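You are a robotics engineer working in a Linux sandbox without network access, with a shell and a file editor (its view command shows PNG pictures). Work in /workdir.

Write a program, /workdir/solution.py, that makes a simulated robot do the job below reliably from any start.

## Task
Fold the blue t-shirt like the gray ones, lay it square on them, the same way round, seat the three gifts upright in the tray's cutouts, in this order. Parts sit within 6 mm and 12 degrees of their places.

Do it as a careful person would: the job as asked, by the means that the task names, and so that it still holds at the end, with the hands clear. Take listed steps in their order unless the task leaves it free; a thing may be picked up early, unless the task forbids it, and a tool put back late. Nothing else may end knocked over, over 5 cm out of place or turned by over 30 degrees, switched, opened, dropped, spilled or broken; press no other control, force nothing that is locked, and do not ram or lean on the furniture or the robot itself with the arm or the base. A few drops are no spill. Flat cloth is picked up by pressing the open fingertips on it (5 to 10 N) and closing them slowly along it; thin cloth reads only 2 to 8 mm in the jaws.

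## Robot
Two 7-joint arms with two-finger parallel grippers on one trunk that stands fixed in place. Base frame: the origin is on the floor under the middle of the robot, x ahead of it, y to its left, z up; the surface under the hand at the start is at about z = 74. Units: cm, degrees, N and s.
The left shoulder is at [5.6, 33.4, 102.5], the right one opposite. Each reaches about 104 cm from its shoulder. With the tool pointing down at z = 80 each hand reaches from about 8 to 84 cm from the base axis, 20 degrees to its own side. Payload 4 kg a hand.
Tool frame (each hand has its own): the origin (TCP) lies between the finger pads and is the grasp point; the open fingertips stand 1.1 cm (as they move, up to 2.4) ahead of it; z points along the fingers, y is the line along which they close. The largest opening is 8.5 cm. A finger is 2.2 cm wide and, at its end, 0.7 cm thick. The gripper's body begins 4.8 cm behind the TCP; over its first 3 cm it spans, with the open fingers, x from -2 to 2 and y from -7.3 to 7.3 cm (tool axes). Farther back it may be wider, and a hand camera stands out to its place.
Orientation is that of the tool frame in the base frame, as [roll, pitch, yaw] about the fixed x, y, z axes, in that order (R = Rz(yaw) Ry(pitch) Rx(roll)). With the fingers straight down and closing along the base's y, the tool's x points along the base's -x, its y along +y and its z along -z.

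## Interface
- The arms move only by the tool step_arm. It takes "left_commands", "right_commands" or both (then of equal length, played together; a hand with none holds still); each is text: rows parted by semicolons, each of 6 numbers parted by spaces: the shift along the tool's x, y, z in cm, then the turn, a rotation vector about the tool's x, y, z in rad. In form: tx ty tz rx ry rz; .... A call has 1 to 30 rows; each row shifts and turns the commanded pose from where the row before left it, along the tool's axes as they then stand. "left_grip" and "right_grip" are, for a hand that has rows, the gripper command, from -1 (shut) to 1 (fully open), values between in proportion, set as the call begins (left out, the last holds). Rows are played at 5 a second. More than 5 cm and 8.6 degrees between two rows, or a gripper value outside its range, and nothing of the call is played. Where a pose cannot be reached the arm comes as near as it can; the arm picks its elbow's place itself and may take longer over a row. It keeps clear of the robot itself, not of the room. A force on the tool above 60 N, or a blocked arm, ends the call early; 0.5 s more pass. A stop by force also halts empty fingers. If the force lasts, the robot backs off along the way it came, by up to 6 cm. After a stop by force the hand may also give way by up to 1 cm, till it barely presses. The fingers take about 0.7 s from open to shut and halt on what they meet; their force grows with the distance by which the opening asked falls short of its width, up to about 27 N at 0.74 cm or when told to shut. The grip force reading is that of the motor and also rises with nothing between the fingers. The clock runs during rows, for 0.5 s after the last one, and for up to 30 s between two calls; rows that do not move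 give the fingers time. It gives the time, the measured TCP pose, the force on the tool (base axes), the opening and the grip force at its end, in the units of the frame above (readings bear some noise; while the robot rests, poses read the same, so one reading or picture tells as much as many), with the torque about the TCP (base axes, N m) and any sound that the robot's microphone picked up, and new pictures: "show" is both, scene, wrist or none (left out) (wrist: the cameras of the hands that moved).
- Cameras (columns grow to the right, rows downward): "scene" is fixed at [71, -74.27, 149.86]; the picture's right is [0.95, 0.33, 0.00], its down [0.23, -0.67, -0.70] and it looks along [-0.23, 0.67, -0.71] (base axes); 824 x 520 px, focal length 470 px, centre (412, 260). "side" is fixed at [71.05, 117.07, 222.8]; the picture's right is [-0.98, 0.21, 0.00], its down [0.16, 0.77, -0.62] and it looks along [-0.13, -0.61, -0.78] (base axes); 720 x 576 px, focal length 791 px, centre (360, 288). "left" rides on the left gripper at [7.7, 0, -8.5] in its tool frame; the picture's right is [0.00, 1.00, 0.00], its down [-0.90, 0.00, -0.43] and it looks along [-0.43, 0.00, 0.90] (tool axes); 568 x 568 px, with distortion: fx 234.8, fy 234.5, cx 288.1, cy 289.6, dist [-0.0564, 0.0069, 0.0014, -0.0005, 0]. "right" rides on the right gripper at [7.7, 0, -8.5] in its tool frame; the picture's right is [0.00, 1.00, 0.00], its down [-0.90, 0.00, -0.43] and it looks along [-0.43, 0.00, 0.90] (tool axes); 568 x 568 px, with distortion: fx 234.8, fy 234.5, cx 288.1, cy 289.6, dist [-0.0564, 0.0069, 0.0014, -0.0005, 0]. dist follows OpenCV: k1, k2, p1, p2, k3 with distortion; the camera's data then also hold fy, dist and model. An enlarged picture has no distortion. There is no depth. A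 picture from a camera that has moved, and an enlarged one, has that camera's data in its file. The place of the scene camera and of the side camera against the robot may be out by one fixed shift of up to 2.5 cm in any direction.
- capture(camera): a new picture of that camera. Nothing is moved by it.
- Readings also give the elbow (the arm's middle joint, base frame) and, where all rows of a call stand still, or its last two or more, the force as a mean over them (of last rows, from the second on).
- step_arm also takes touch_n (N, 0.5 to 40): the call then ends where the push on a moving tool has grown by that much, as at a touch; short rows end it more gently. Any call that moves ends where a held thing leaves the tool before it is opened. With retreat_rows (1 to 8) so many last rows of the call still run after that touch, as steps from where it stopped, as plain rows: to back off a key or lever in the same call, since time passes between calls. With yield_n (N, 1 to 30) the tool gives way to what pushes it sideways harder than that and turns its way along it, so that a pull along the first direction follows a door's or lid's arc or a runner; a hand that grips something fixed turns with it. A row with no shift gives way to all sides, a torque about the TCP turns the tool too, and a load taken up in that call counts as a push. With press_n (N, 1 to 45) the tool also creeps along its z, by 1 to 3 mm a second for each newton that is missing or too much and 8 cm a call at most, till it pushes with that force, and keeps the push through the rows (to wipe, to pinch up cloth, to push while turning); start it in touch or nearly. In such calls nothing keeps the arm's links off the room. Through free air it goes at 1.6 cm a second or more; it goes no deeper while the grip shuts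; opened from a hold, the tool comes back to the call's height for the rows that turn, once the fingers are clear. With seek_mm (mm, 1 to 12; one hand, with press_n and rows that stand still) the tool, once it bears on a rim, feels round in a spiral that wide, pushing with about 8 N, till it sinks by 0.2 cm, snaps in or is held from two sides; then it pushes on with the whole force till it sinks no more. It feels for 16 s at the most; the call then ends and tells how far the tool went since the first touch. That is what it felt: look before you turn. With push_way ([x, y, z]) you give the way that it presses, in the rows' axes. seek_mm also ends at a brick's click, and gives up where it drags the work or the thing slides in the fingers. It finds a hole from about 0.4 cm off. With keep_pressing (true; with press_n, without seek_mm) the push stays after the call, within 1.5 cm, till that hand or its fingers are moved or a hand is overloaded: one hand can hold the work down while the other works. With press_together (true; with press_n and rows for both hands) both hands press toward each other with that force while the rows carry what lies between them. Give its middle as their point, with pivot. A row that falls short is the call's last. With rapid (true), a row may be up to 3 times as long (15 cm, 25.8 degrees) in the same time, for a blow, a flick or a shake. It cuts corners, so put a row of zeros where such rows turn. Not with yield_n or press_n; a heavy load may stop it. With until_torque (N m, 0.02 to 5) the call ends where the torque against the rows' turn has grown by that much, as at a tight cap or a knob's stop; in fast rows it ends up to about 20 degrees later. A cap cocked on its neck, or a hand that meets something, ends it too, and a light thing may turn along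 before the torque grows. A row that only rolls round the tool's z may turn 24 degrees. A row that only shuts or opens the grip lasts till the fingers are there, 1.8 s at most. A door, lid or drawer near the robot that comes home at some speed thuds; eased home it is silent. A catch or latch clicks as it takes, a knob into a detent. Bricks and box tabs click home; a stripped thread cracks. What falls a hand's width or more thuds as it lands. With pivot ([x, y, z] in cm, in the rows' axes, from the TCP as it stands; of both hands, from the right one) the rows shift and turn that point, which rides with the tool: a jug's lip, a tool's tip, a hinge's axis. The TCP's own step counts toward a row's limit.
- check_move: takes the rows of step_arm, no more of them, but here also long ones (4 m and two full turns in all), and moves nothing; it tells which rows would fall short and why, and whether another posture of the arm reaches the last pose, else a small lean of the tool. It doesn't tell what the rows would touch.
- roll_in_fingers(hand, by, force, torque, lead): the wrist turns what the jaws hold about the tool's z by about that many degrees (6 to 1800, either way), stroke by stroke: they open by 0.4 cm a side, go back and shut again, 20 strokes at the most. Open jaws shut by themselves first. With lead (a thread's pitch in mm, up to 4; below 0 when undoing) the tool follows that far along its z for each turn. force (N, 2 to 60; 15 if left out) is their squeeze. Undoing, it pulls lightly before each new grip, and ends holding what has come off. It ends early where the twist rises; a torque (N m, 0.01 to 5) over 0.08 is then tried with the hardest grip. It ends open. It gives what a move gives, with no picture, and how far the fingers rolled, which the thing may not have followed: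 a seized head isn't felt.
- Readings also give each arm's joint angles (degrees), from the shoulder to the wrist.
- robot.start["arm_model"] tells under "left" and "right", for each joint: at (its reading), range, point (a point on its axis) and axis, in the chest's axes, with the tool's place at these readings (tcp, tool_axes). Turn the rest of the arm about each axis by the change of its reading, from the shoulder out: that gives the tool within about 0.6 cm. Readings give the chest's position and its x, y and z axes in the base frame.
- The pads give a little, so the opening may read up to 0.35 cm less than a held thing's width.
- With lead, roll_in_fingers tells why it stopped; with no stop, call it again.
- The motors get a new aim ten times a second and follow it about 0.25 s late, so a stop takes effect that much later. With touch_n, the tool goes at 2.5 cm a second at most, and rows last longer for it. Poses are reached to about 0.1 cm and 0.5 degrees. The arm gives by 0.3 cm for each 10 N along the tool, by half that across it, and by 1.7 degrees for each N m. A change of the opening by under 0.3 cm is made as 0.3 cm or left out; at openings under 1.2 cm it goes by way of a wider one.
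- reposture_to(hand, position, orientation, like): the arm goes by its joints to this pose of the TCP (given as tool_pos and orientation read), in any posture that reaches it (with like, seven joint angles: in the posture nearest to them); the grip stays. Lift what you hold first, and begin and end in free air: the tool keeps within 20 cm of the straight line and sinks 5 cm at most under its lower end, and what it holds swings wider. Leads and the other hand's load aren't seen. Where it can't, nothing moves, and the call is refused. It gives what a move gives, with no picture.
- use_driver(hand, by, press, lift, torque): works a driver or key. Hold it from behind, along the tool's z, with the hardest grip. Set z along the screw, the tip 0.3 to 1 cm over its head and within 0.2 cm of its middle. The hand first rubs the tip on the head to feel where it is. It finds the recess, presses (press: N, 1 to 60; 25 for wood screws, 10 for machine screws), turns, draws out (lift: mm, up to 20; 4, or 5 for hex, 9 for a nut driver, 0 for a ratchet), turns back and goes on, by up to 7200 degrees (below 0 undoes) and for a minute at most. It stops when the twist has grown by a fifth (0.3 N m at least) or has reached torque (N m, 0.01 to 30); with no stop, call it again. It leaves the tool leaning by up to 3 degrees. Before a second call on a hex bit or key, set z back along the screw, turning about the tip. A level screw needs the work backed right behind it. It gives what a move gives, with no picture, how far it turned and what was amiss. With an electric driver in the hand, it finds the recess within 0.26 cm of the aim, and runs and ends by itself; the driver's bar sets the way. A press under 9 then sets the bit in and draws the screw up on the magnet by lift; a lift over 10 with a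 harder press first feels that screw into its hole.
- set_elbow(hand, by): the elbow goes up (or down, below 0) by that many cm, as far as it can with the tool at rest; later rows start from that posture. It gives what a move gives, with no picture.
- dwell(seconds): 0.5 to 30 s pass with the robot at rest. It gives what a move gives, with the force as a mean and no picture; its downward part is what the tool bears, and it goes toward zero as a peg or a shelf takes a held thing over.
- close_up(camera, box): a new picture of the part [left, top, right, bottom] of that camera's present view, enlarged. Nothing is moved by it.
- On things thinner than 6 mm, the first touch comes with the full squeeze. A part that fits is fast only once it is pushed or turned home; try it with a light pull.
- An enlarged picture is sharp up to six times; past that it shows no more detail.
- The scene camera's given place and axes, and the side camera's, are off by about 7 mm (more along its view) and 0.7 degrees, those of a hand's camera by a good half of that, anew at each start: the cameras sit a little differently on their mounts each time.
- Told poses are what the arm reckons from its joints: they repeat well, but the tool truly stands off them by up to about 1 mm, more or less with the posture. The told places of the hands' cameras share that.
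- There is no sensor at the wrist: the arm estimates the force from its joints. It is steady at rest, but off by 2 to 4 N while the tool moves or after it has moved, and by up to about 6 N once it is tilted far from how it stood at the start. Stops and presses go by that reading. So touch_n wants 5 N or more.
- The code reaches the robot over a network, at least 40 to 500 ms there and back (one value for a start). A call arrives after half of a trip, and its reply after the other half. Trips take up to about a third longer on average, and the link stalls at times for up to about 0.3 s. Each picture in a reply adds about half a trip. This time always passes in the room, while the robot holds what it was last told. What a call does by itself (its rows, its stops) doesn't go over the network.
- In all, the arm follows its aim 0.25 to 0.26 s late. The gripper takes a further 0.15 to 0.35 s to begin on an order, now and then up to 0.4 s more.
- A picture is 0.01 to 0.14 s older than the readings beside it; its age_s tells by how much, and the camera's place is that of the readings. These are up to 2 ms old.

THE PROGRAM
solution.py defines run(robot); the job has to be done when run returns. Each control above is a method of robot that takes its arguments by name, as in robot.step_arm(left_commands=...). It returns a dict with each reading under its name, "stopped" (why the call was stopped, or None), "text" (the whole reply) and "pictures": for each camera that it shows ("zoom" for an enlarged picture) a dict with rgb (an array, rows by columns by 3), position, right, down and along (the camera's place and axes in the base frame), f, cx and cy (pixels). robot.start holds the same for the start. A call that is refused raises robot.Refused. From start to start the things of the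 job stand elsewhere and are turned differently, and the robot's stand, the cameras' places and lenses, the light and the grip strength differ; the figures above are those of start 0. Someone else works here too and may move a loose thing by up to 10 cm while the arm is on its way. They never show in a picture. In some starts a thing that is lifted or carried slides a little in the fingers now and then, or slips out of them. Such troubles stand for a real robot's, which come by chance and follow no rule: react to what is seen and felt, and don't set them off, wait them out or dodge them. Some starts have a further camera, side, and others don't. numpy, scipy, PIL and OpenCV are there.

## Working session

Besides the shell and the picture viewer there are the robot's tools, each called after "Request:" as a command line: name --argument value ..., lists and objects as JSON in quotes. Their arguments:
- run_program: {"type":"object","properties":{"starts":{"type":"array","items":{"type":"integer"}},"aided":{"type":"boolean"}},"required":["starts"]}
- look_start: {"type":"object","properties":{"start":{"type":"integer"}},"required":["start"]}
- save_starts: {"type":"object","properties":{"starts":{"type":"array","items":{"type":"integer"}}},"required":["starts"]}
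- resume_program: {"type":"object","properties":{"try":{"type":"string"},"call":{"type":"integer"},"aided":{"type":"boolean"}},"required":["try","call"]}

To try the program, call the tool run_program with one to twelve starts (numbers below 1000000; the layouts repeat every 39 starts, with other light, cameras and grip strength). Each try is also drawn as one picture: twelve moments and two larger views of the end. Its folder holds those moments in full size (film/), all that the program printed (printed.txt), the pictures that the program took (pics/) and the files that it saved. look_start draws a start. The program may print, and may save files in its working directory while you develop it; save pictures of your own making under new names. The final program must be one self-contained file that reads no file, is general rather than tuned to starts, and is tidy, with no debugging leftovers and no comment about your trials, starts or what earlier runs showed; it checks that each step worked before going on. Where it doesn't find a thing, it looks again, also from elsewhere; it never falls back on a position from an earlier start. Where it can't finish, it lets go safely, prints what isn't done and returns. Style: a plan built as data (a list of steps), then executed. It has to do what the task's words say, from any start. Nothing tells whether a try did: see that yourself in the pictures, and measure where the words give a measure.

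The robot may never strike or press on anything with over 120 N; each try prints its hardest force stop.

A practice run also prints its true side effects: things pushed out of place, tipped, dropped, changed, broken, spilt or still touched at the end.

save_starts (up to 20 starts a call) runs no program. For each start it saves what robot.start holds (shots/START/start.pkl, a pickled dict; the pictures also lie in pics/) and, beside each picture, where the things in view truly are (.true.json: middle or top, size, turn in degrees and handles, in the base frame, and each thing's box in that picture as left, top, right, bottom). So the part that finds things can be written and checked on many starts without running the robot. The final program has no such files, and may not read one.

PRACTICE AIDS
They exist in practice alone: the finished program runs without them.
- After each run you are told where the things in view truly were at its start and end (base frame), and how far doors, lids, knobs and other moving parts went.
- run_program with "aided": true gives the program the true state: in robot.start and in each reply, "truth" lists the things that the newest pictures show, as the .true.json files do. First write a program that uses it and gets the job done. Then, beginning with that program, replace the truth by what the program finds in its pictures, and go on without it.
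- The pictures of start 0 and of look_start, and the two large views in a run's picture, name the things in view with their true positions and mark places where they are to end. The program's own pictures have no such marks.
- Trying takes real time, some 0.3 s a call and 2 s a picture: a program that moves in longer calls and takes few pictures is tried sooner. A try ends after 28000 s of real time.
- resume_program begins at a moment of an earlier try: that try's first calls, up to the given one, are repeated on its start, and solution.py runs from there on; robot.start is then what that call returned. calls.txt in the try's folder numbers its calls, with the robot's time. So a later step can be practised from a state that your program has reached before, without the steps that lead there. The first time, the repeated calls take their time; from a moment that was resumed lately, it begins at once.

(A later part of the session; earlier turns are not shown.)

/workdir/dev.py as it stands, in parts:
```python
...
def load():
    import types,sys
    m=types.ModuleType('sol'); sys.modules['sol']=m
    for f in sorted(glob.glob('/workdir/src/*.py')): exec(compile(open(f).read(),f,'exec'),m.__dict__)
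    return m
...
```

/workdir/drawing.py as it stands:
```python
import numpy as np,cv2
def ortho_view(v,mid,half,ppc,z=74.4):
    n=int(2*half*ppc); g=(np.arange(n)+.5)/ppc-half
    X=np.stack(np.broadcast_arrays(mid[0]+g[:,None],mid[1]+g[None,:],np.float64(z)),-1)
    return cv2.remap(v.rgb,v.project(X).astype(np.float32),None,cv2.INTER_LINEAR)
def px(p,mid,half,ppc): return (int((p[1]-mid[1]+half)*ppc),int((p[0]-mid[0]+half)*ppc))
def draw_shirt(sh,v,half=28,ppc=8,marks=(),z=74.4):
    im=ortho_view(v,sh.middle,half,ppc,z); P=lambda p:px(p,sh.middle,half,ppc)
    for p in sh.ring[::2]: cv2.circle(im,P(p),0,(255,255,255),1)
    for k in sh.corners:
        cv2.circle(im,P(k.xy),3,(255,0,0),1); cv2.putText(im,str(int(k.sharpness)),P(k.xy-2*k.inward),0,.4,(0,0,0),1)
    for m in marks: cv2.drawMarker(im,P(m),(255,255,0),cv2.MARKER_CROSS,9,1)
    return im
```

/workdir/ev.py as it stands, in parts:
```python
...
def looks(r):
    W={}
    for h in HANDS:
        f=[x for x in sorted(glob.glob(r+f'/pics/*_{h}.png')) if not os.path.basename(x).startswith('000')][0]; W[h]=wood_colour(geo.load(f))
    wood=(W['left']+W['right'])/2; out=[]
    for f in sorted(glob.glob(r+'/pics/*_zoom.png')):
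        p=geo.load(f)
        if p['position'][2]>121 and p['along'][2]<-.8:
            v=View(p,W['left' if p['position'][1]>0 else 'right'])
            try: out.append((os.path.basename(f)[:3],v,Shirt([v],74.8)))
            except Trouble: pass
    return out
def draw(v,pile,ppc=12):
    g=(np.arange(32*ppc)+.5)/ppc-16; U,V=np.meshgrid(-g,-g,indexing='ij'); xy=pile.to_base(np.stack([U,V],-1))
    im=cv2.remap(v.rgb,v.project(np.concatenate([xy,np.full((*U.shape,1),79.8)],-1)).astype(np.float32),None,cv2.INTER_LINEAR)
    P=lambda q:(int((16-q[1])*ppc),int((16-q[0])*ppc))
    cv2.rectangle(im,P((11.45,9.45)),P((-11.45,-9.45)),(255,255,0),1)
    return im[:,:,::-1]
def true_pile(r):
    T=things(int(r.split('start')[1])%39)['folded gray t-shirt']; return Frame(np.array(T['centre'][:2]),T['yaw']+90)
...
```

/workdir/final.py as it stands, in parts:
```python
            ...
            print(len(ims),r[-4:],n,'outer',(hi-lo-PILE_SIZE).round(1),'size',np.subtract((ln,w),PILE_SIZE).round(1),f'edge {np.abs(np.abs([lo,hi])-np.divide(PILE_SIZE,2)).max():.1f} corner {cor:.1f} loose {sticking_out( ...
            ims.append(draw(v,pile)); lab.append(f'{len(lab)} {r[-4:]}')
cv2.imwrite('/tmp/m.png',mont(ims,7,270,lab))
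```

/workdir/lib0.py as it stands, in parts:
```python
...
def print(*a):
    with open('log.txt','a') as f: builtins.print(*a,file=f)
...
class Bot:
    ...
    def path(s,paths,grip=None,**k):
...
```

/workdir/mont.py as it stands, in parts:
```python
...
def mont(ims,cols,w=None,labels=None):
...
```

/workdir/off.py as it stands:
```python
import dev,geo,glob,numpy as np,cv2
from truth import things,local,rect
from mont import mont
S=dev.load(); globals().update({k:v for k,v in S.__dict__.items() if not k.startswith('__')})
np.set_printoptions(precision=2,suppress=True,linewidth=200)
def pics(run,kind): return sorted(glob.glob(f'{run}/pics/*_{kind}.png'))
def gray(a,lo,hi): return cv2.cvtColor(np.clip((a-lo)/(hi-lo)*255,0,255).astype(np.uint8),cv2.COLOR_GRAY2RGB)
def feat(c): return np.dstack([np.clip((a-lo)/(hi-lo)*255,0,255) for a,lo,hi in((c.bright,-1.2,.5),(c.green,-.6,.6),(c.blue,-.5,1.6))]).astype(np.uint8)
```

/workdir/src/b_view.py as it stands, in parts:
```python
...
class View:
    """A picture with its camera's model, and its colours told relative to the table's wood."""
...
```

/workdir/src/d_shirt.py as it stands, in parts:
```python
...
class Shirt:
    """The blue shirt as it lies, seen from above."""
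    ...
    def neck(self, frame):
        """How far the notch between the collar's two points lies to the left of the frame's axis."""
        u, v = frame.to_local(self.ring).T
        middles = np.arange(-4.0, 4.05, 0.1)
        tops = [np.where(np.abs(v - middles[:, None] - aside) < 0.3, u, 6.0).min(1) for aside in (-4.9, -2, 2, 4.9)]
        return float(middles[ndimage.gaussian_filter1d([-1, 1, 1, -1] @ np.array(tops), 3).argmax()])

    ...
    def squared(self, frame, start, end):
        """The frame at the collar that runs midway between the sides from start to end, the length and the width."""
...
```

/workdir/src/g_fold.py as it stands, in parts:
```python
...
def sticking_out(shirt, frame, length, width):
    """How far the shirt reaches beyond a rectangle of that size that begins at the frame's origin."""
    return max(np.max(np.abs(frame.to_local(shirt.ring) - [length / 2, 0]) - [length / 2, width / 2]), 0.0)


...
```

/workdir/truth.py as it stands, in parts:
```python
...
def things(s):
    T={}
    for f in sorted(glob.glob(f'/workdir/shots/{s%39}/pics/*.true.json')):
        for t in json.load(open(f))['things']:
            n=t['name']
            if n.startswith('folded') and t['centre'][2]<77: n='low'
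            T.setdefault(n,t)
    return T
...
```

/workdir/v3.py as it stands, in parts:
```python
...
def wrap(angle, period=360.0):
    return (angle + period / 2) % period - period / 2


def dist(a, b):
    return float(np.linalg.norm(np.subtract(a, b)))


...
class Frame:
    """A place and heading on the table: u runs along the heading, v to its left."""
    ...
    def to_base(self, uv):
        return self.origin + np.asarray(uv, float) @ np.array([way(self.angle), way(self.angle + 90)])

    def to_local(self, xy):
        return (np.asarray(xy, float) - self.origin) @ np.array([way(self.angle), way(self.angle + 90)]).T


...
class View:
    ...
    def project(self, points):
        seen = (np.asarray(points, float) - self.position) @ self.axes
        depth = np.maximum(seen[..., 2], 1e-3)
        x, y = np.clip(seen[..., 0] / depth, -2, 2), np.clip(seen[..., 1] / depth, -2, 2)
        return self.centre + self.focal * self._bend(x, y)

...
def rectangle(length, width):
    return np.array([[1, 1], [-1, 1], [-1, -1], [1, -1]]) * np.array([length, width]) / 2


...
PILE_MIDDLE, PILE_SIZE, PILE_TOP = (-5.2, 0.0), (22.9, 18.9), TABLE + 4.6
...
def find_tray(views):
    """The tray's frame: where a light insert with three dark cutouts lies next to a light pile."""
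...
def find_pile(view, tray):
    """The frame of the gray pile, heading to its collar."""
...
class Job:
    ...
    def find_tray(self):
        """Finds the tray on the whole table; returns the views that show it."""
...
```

View /tmp/m.png

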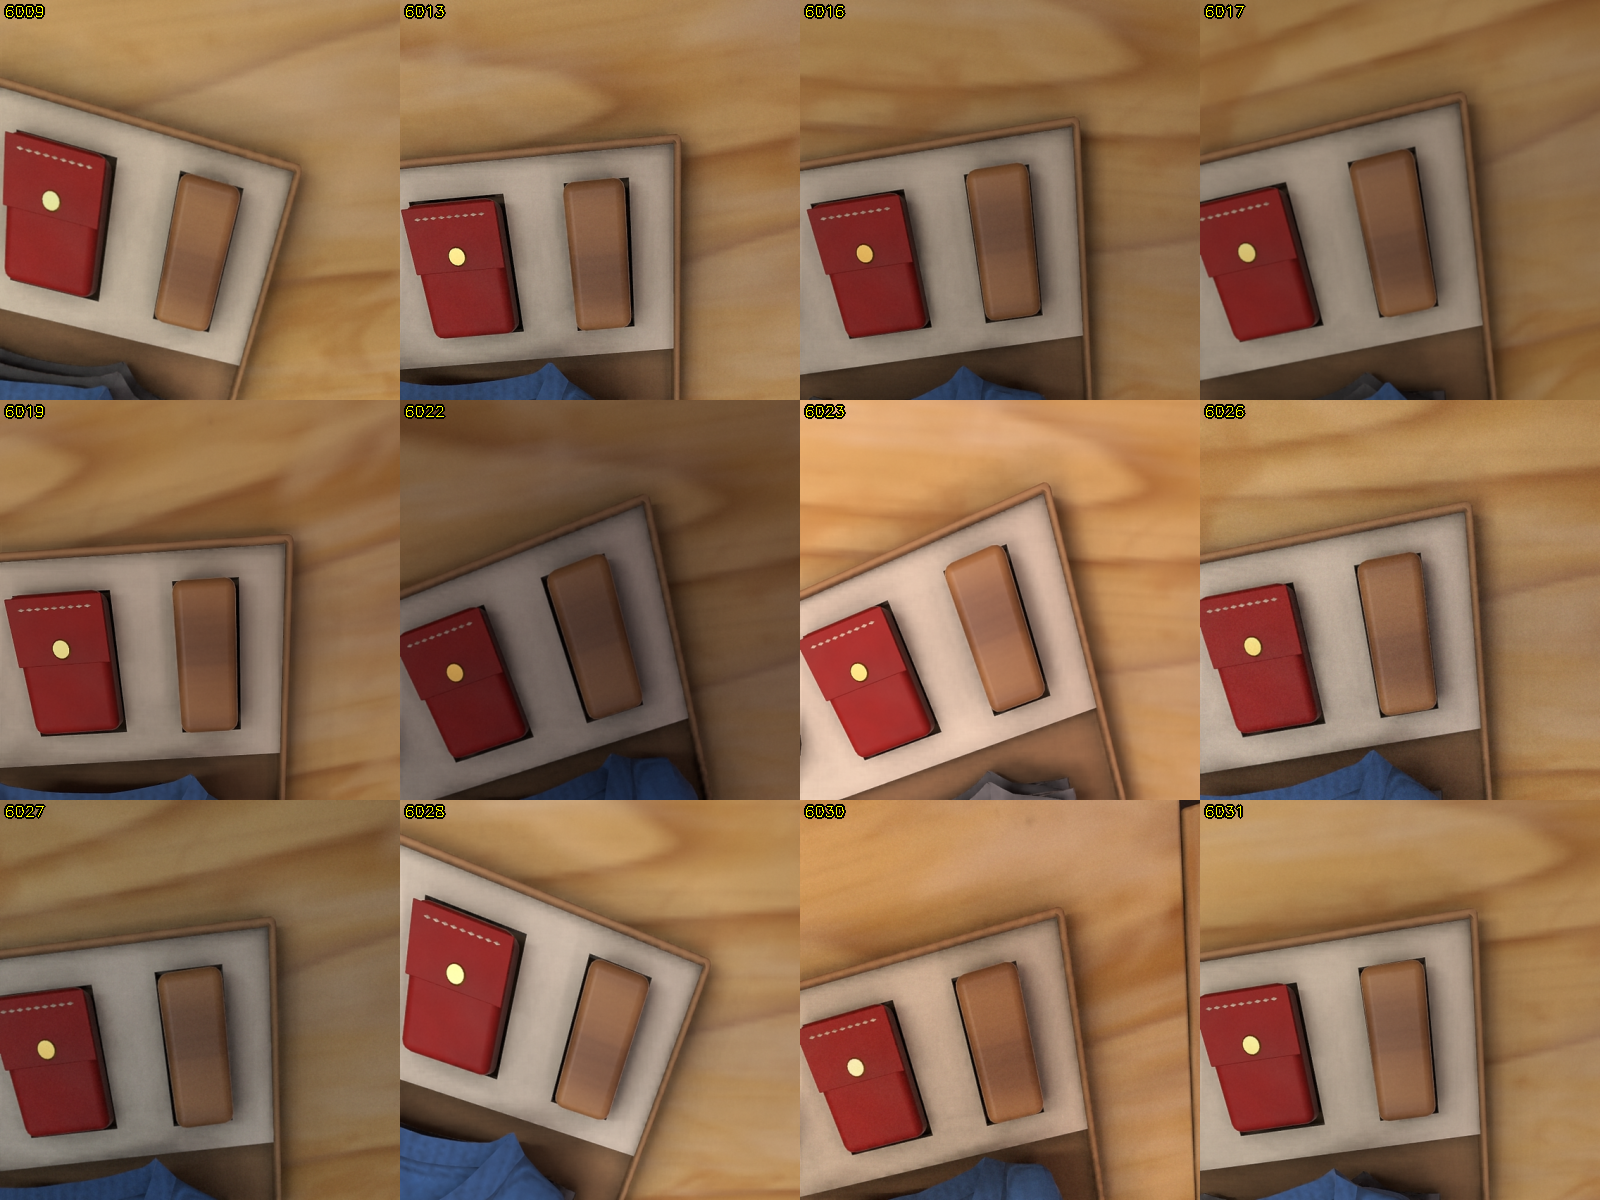

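View /workdir/runs/021_start6009/film.png

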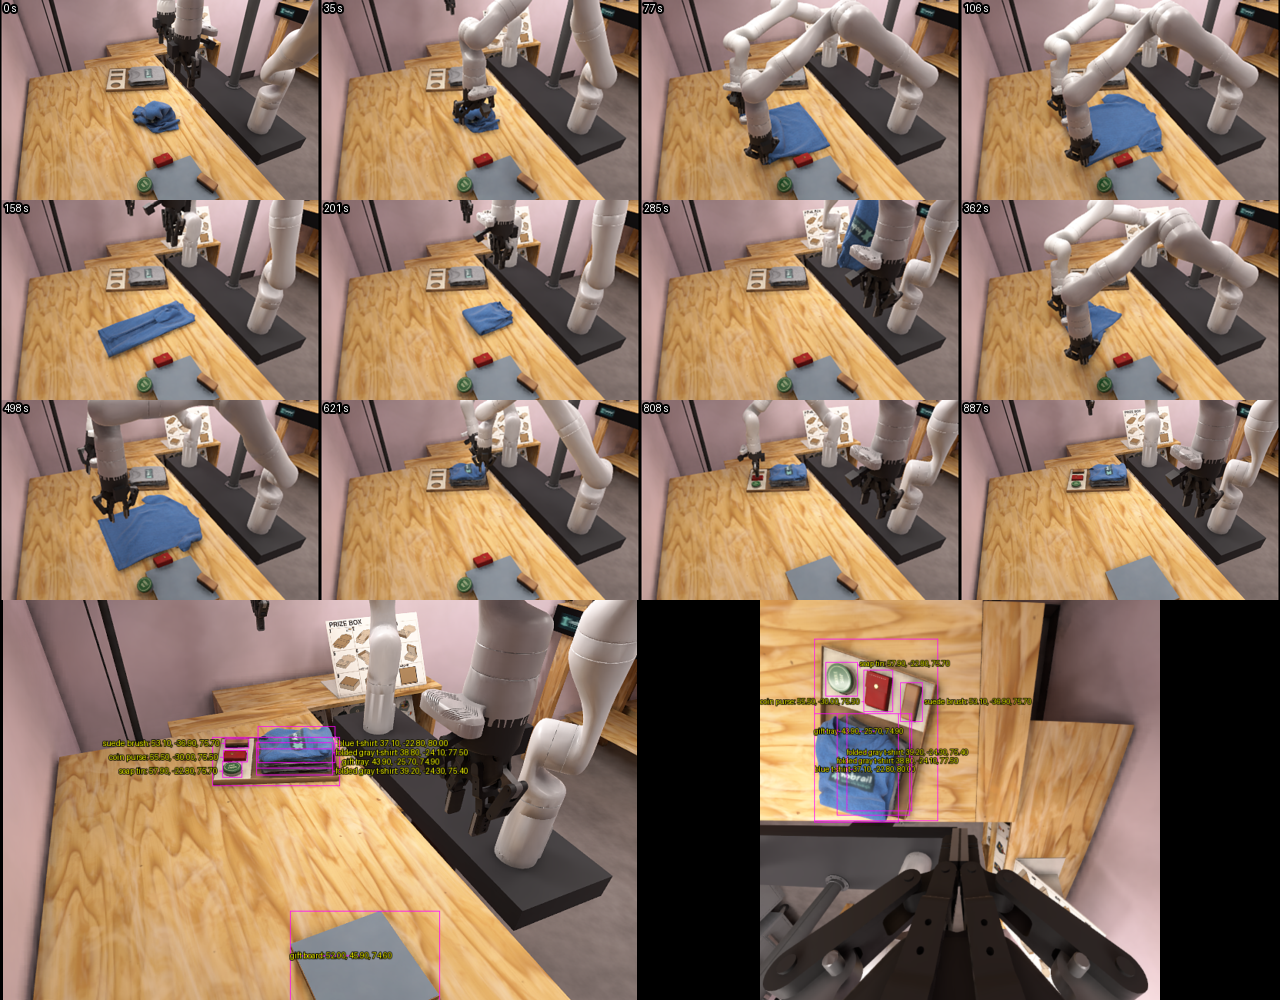

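```bash
cd /workdir; cat > own.py <<'EOF'
"""the program's own final measures, replayed"""
import sys
from ev import *
ims=[];lab=[]
for r in sorted(sum((glob.glob(a) for a in sys.argv[1:]),[])):
    L=looks(r); tp=true_pile(r)
    for k,(n,v,s) in enumerate(L):
        if dist(s.middle,tp.origin)<5 and k>2 and L[k-1][2].area<520 and dist(L[k-1][2].middle,tp.origin)>10:
            fs=[f for f in sorted(glob.glob(r+'/pics/*_zoom.png')) if L[k-1][0]<os.path.basename(f)[:3]<n]
            z=View(geo.load(fs[0]),v.wood if hasattr(v,'wood') else None)
            ws=[f for f in sorted(glob.glob(r+'/pics/*_right.png')) if L[k-1][0]<os.path.basename(f)[:3]<os.path.basename(fs[0])[:3]]
            tray=find_tray([View(geo.load(ws[-1]),v.wood)]); pile=find_pile(z,tray)
            s=Shirt([v],79.8); uv=pile.to_local(s.ring); lo,hi=uv.min(0),uv.max(0); box=hi-lo
            fr=Frame(pile.to_base([11.45,0]),pile.angle+180); own,ln,w=s.squared(fr,6,19)
            print(len(ims),r[-4:],n,'box',(box-PILE_SIZE).round(1),'size',np.subtract((ln,w),PILE_SIZE).round(1),'edges',(np.abs([lo,hi])-np.divide(PILE_SIZE,2)).T.ravel().round(1),f'gap {(box.prod()-s.area)/2/box.sum():.2f} loose {sticking_out(s,own,ln,w):.1f} neck {s.neck(fr):.1f} turn {wrap(own.angle-fr.angle):.0f} pile err',tp.to_local(pile.origin).round(1),round(wrap(pile.angle-tp.angle)))
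            ims.append(draw(v,pile)); lab.append(f'{len(lab)} {r[-4:]}')
cv2.imwrite('/tmp/m.png',mont(ims,6,300,lab))
EOF
sed -n 1,40p src/b_view.py
```

```text
# ---------------------------------------------------------------- pictures

class View:
    """A picture with its camera's model, and its colours told relative to the table's wood."""

    def __init__(self, picture, wood, shift=np.zeros(3)):
        self.rgb = picture["rgb"]
        self.focal = np.array([picture["f"], picture.get("fy", picture["f"])])
        self.centre = np.array([picture["cx"], picture["cy"]])
        self.lens = np.zeros(5) if picture.get("dist") is None else np.asarray(picture["dist"], float)
        self.axes = np.array([picture["right"], picture["down"], picture["along"]], float).T
        self.position = np.asarray(picture["position"], float) + self.axes @ shift
        light = cv2.GaussianBlur(self.rgb.astype(np.float32), (0, 0), 0.8) + 1
        red, green, blue = np.moveaxis(np.log(light / np.float32(wood)), -1, 0)
        self.blue, self.green, self.bright = blue - red, green - (red + blue) / 2, green

    def _bend(self, x, y):
        k1, k2, p1, p2, k3 = self.lens
        r2 = x * x + y * y
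        gain = 1 + r2 * (k1 + r2 * (k2 + r2 * k3))
        return np.stack([x * gain + 2 * p1 * x * y + p2 * (r2 + 2 * x * x),
                         y * gain + 2 * p2 * x * y + p1 * (r2 + 2 * y * y)], -1)

    def project(self, points):
        seen = (np.asarray(points, float) - self.position) @ self.axes
        depth = np.maximum(seen[..., 2], 1e-3)
        x, y = np.clip(seen[..., 0] / depth, -2, 2), np.clip(seen[..., 1] / depth, -2, 2)
        return self.centre + self.focal * self._bend(x, y)

    def clear(self, pixels):
        """Which pixels lie in the picture and above the fingers."""
        inside = (pixels >= 0).all(-1) & (pixels <= np.array(self.rgb.shape[1::-1]) - 1).all(-1)
        return inside & ((pixels[..., 1] - self.centre[1]) / self.focal[1] < FINGER_SLOPE)


class Chart:
    """The views' colours drawn onto a level plane; each cell comes from the camera most nearly above it."""

    def __init__(self, views, z, low, high, cells_per_cm):
        self.low, self.scale = np.asarray(low, float), cells_per_cm
```

```bash
cd /workdir; sed -i 's/v=View(p,W\[.left. if p\[.position.\]\[1\]>0 else .right.\])/wd=W["left" if p["position"][1]>0 else "right"]; v=View(p,wd); v.wood=wd/' ev.py; python3 own.py 'runs/020*' 'runs/021*'
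```

```text
0 4997 303 box [0.3 0.5] size [ 0.3 -1.2] edges [-0.1  0.4  0.8 -0.2] gap 0.69 loose 0.7 neck 0.6 turn -5 pile err [0.3 0. ] 0
1 5001 139 box [0.5 0.7] size [0.4 0.3] edges [-0.2  0.7  0.9 -0.2] gap 0.39 loose 0.3 neck 0.4 turn -1 pile err [ 0.1 -0.4] 0
2 5006 151 box [ 0.6 -0.3] size [ 0.3 -0.9] edges [-0.2  0.8  0.2 -0.5] gap 0.48 loose 0.3 neck 0.7 turn -3 pile err [0.1 0.2] 0
3 5011 126 box [-0.   1.6] size [0.1 1.2] edges [-0.4  0.4  0.5  1.2] gap 0.48 loose 0.1 neck -0.3 turn -3 pile err [0.5 0.4] 1
4 5019 152 box [0.9 1.9] size [0.  0.4] edges [0.3 0.6 0.7 1.3] gap 0.96 loose 0.1 neck -2.0 turn 9 pile err [0.3 0.5] -1
5 5024 129 box [1.1 0.4] size [1.  0.1] edges [-0.2  1.4  0.1  0.3] gap 0.42 loose 0.2 neck -1.1 turn -0 pile err [0.2 0.3] -2
6 6009 124 box [0.3 0. ] size [-0. -1.] edges [ 0.7 -0.4 -0.9  0.9] gap 0.78 loose 0.4 neck -2.6 turn 4 pile err [-0.7 -0. ] -1
7 6009 290 box [-1.2 -1.3] size [-1.3 -1.9] edges [ 0.3 -1.5 -1.1 -0.2] gap 0.33 loose 0.3 neck -0.6 turn 1 pile err [-1.1  0.3] -1
8 6013 240 box [ 0.2 -0.7] size [-0.1 -1.4] edges [-0.9  1.  -0.4 -0.3] gap 0.45 loose 0.4 neck -0.8 turn -1 pile err [-0.1  0.2] -1
9 6016 395 box [ 0.7 -0.4] size [ 0.5 -1.6] edges [ 0.5  0.2 -0.2 -0.2] gap 0.60 loose 0.8 neck -0.3 turn 0 pile err [0.2 0.1] 1
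10 6017 128 box [0.  2.4] size [-0.  2.] edges [-0.6  0.6  1.3  1. ] gap 0.66 loose 0.3 neck -0.9 turn -1 pile err [0.3 0.2] -1
11 6017 241 box [0.6 1.6] size [0.6 0.6] edges [-0.3  1.   1.9 -0.3] gap 0.73 loose 0.4 neck 1.7 turn -6 pile err [0.3 0.2] -1
12 6017 348 box [-0.7 -0.2] size [-0.8 -0.5] edges [-0.8  0.2  0.6 -0.8] gap 0.44 loose 0.3 neck 0.7 turn -2 pile err [0.3 0.2] -1
13 6019 113 box [0.2 0.7] size [-0.  -0.1] edges [-0.5  0.7  0.8 -0.1] gap 0.44 loose 0.4 neck 1.0 turn -1 pile err [-0.6 -0.3] -1
14 6022 237 box [0.5 0.1] size [ 0.1 -0.3] edges [-0.3  0.8  1.2 -1. ] gap 0.46 loose 0.4 neck 2.0 turn -2 pile err [ 0.4 -0.1] 0
15 6023 150 box [-1.4 -1. ] size [-1.5 -1.3] edges [ 0.5 -1.9 -1.4  0.4] gap 0.31 loose 0.3 neck -1.9 turn 0 pile err [0.4 0.1] 1
16 6026 151 box [ 0.4 -0.2] size [ 0.2 -0.8] edges [-0.5  0.8  0.1 -0.2] gap 0.43 loose 0.2 neck 0.3 turn -2 pile err [0.4 0. ] 0
17 6027 140 box [ 0.6 -1.1] size [ 0.4 -2.1] edges [ 0.   0.5 -0.7 -0.4] gap 0.51 loose 0.6 neck -0.7 turn 1 pile err [-0.4  0.4] -2
18 6027 368 box [-0.1 -0.5] size [-0.6 -1.9] edges [ 0.7 -0.8  0.4 -0.9] gap 0.75 loose 0.7 neck 2.2 turn -4 pile err [-0.4  0.4] -2
19 6027 469 box [ 1.  -0.5] size [ 0.7 -1. ] edges [-0.3  1.3 -0.4 -0.2] gap 0.38 loose 0.3 neck -0.3 turn 0 pile err [-0.4  0.4] -2
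20 6028 154 box [-0.7 -0.7] size [-0.5 -1.3] edges [-0.8  0.1 -0.3 -0.4] gap 0.40 loose 0.2 neck -0.3 turn -3 pile err [0.2 0.2] 0
21 6030 302 box [-1.  -1.2] size [-1.2 -1.9] edges [-1.1  0.1 -0.3 -0.8] gap 0.30 loose 0.4 neck 0.3 turn -1 pile err [0.1 0. ] -1
22 6031 126 box [ 0.8 -0.1] size [ 0.7 -0.4] edges [ 0.1  0.7  0.2 -0.2] gap 0.47 loose 0.3 neck -0.9 turn -2 pile err [-0.2  0.2] 2
```

View /tmp/m.png

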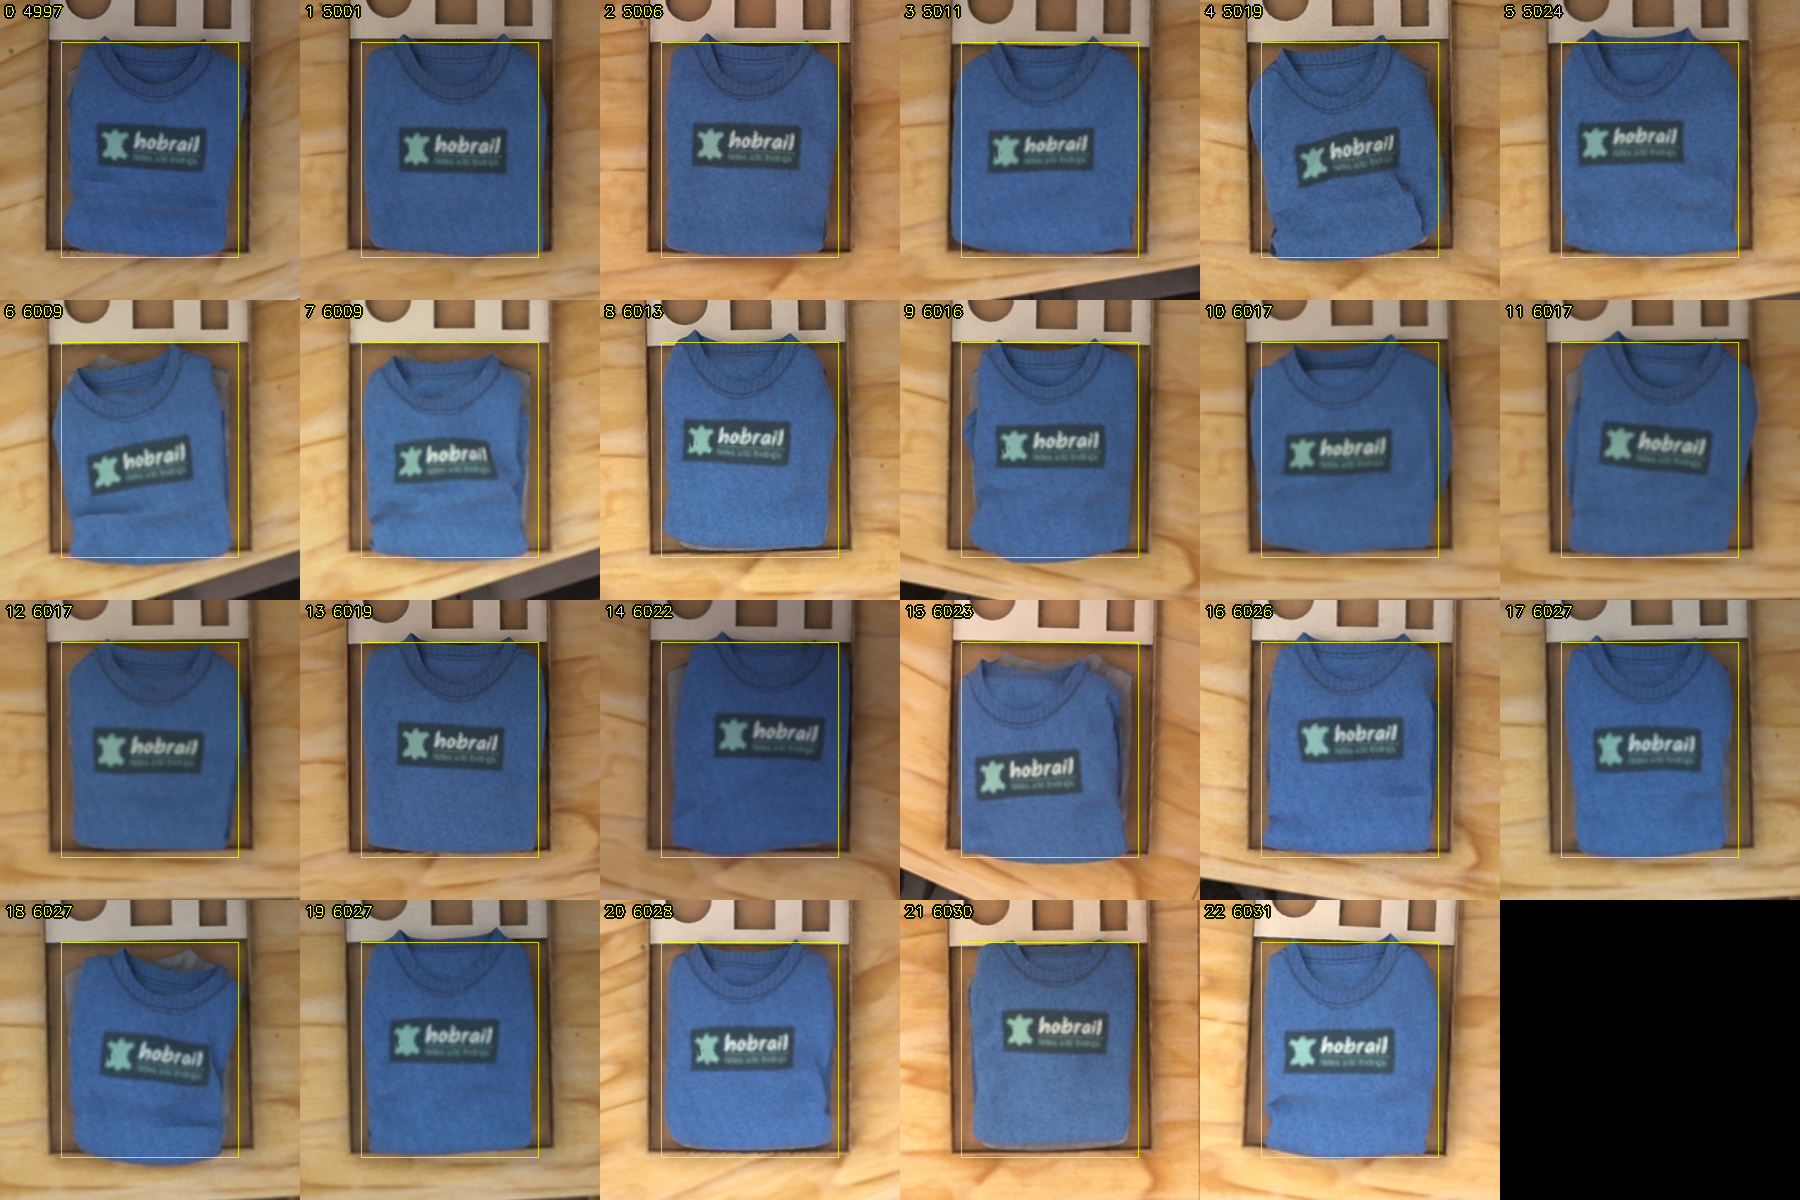

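```bash
cd /workdir; cat > t19.py <<'EOF'
import sys
from ev import *
ims=[];lab=[]
for r in sys.argv[1:]:
    fs=sorted(glob.glob(r+'/film/*.png')); T=things(int(r.split('start')[1])%39)['gift tray']; tr=Frame(np.array(T['centre'][:2]),T['yaw']+90)
    L=looks(r)
    for n,v,s in L:
        g=np.arange(0,42,.1)-21; h=np.arange(0,32,.1)-16; U,V=np.meshgrid(-g,-h,indexing='ij'); xy=tr.to_base(np.stack([U,V],-1))
        im=cv2.remap(v.rgb,v.project(np.concatenate([xy,np.full((*U.shape,1),75.8)],-1)).astype(np.float32),None,cv2.INTER_LINEAR)
        if (im.sum(-1)>0).mean()<.3: continue
        cv2.rectangle(im,(40,35),(280,385),(0,255,255),1); ims.append(np.pad(im,((0,0),(50,50),(0,0)))[:,:,::-1]); lab.append(r[-4:]+' '+n)
cv2.imwrite('/tmp/m.png',mont(ims,8,240,lab))
EOF
python3 t19.py runs/021_start6031 runs/021_start6009 runs/021_start6028
```

```text
(no output)
```

View /tmp/m.png

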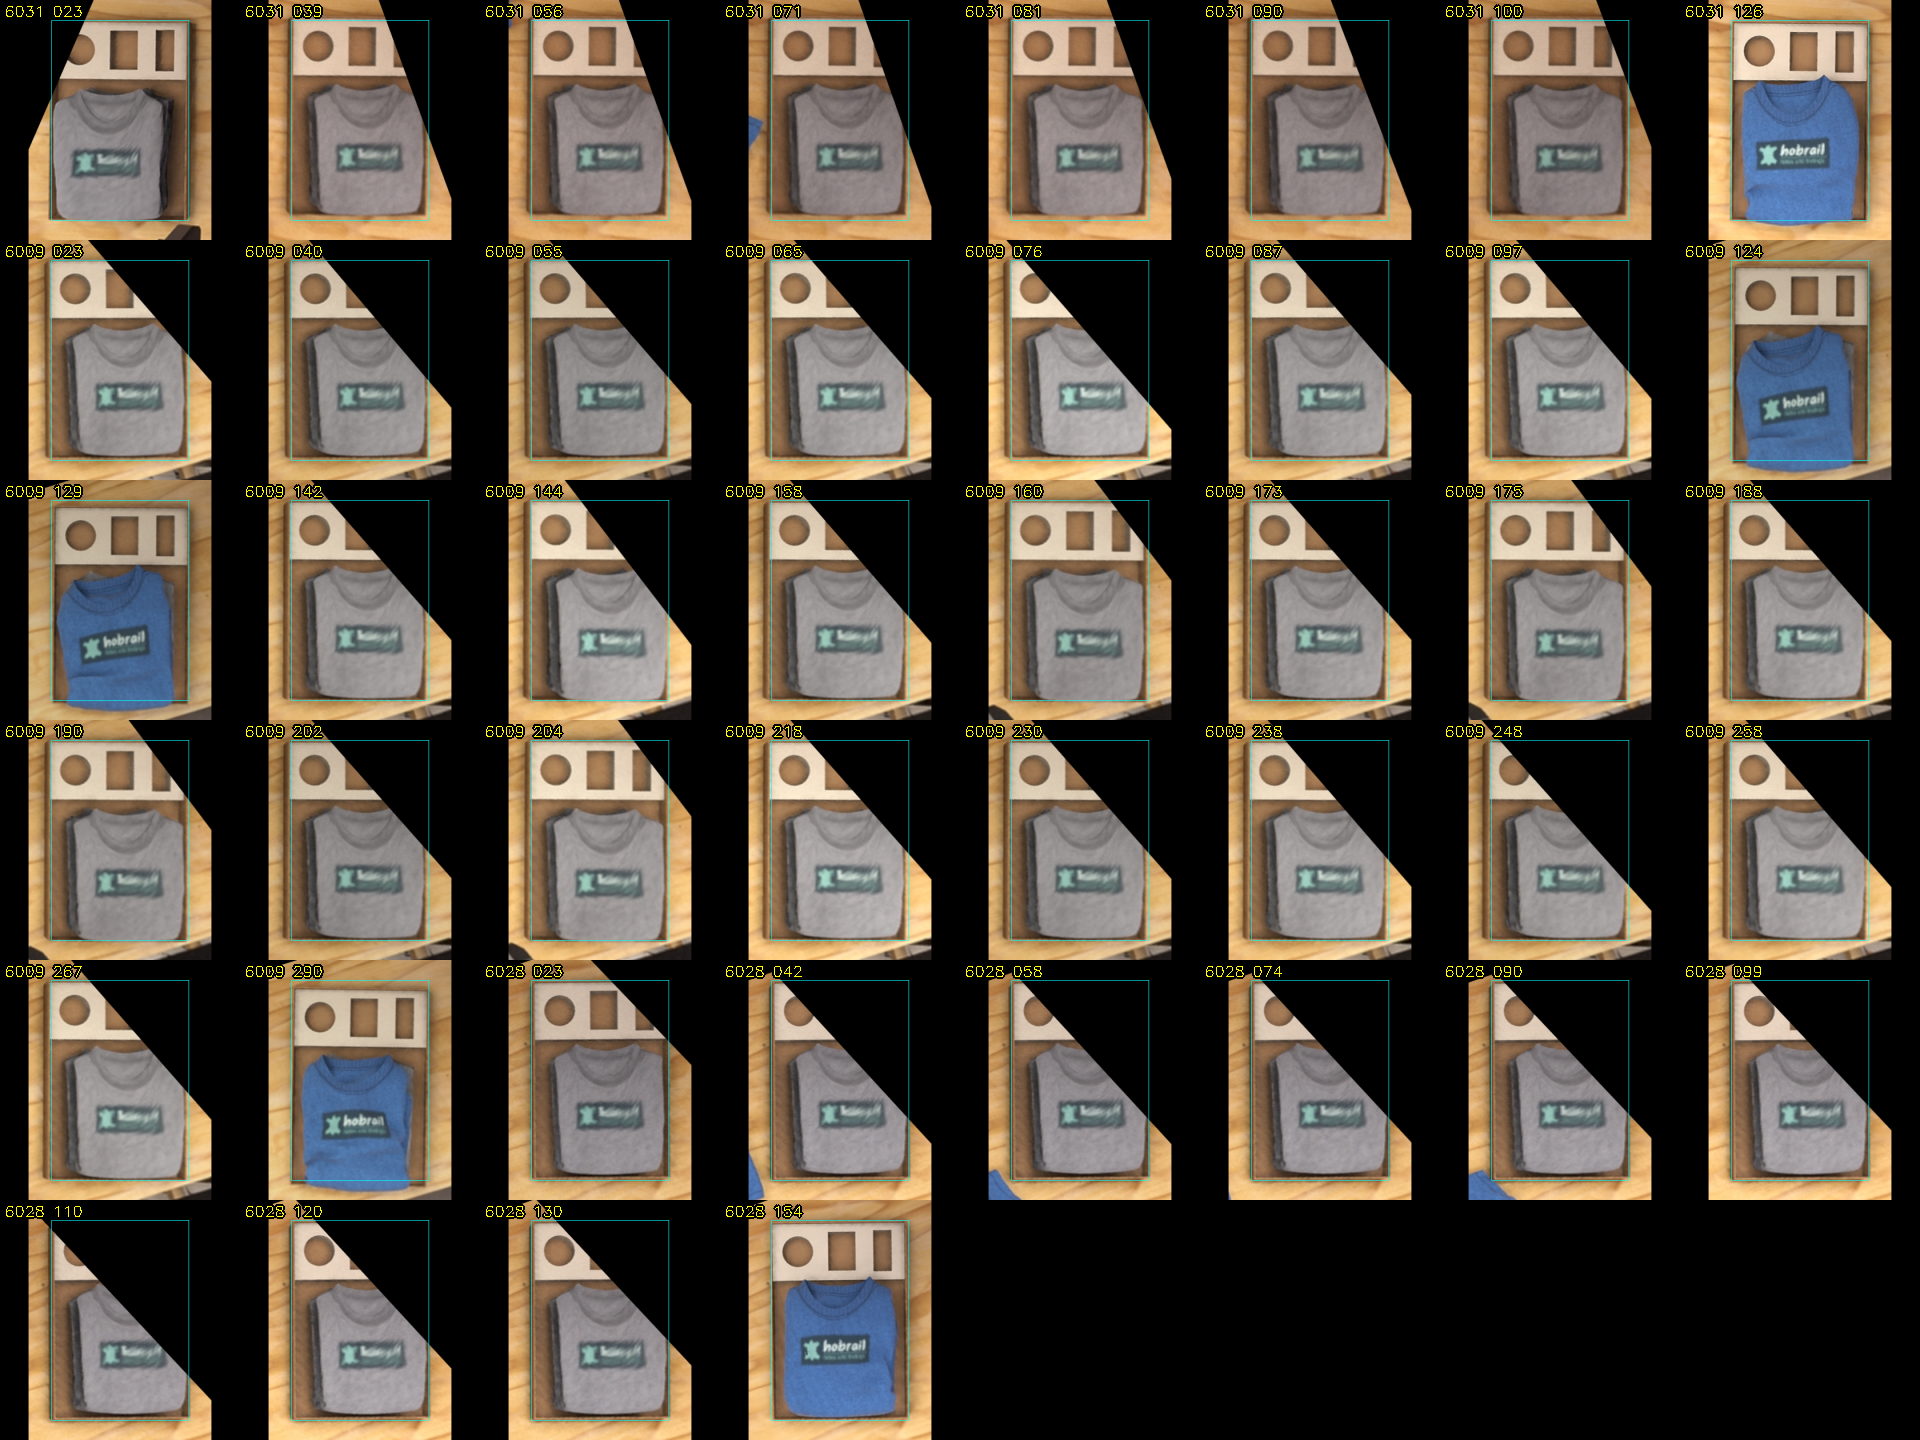

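```bash
cd /workdir; cat > t20.py <<'EOF'
import sys
from ev import *
ims=[];lab=[]
for r in sys.argv[1:]:
    T=things(int(r.split('start')[1])%39)['gift tray']; tr=Frame(np.array(T['centre'][:2]),T['yaw']+90)
    last=looks(r)[-1][0]
    for f in sorted(glob.glob(r+'/pics/*_zoom.png')):
        n=os.path.basename(f)[:3]; p=geo.load(f)
        if n<=last or dist(p['position'][:2],tr.to_base([12,0]))>12 or p['position'][2]>110: continue
        v=View(p,np.ones(3)); c=tr.to_local(p['position'][:2])
        g=np.arange(0,20,.05)-10; U,V=np.meshgrid(12.3-g,c[1]-g,indexing='ij'); xy=tr.to_base(np.stack([U,V],-1))
        im=cv2.remap(v.rgb,v.project(np.concatenate([xy,np.full((*U.shape,1),75.55)],-1)).astype(np.float32),None,cv2.INTER_LINEAR)
        P=lambda u,w:(int((c[1]+10-w)*20),int((22.3-u)*20))
        cv2.circle(im,P(12.3,7.25),56,(0,255,255),1); cv2.rectangle(im,P(15.8,2.0),P(8.8,-3.0),(0,255,255),1); cv2.rectangle(im,P(16,-6.07),P(8.6,-9.47),(0,255,255),1)
        ims.append(im[:,:,::-1]); lab.append(r[-4:]+' '+n)
cv2.imwrite('/tmp/m.png',mont(ims,6,300,lab))
EOF
python3 t20.py runs/021_start6031 runs/021_start6009 runs/021_start6028; awk '{d=$2-p; p=$2; if (NR>125) printf "%s:%s(%.1f) ", $1, substr($4,1,4), d}' runs/021_start6031/calls.txt
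```

```text
126:step(2.4) 127:step(0.8) 128:step(1.8) 129:step(1.9) 130:step(3.2) 131:step(1.3) 132:step(0.8) 133:step(2.7) 134:step(1.8) 135:step(2.2) 136:step(1.4) 137:clos(0.2) 138:step(2.9) 139:step(2.7) 140:step(2.0) 141:step(2.6) 142:step(3.4) 143:clos(0.1) 144:step(2.8) 145:step(0.9) 146:step(2.0) 147:step(2.0) 148:step(3.7) 149:step(1.1) 150:step(3.4) 151:step(1.8) 152:step(1.6) 153:step(3.8) 154:step(4.0) 155:clos(0.1) 156:step(3.5) 157:clos(0.2) 158:step(2.7) 159:clos(0.4) 160:step(2.3) 161:step(0.9) 162:step(2.1) 163:step(2.0) 164:step(3.7) 165:step(1.2) 166:step(0.8) 167:step(1.7) 168:step(17.9) 169:step(2.0) 170:step(2.2) 171:step(2.0) 172:clos(0.2) 173:step(2.3) 174:step(2.6) 175:step(1.3) 176:step(2.4) 177:step(2.8) 178:clos(0.2) 179:step(6.2) 180:step(0.9) 181:step(2.0) 182:step(2.0) 183:step(4.1) 184:step(1.0) 185:step(3.4) 186:step(1.9) 187:step(2.2) 188:step(4.0) 189:step(4.1) 190:clos(0.2) 191:step(6.5) 192:clos(0.1) 193:step(2.8) 194:clos(0.1) 195:step(5.1) 196:step(0.9) 197:step(2.0) 198:step(2.1) 199:step(4.2) 200:step(1.3) 201:step(0.8) 202:step(2.7) 203:step(1.8) 204:step(2.2) 205:step(1.4) 206:clos(0.2) 207:step(5.5) 208:step(2.6) 209:step(1.3) 210:step(2.4) 
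```

View /tmp/m.png

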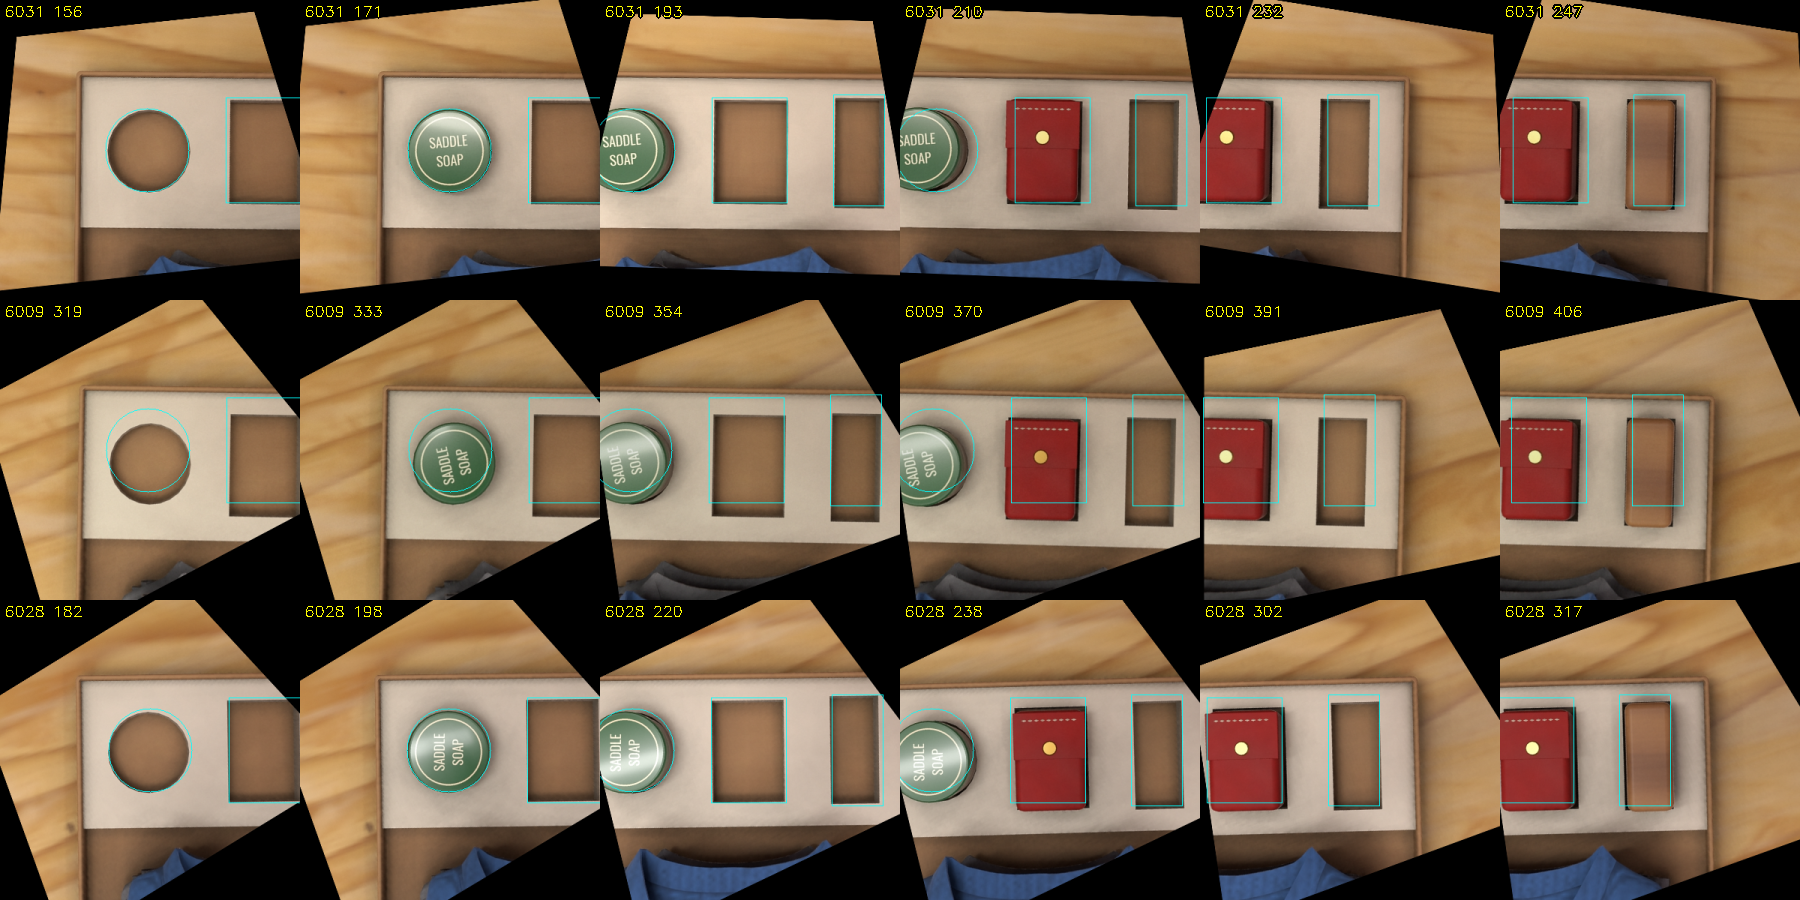

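```bash
cd /workdir; for r in runs/019* runs/020* runs/021*; do echo -n "${r: -4}: "; awk '{d=$2-p; p=$2; if (NR>60 && d>9 && $4=="step_arm") printf "%s(%.0f) ", $1, d} END{print " of " NR}' $r/calls.txt; done; grep -h -B3 -A4 "seek_mm" runs/01[3-8]*/log.txt | cut -c1-330 | head -70
```

```text
4018:  of 440
4025: 169(18)  of 213
4035:  of 444
4040:  of 332
4044:  of 220
4048:  of 386
4997:  of 370
5001:  of 246
5006:  of 249
5011:  of 223
5019:  of 233
5024:  of 217
6009: 318(18)  of 360
6013:  of 310
6016:  of 502
6017:  of 410
6019:  of 210
6022:  of 325
6023:  of 232
6026:  of 270
6027: 509(9)  of 585
6028: 192(18)  of 274
6030: 340(10)  of 383
6031: 168(18)  of 210
```

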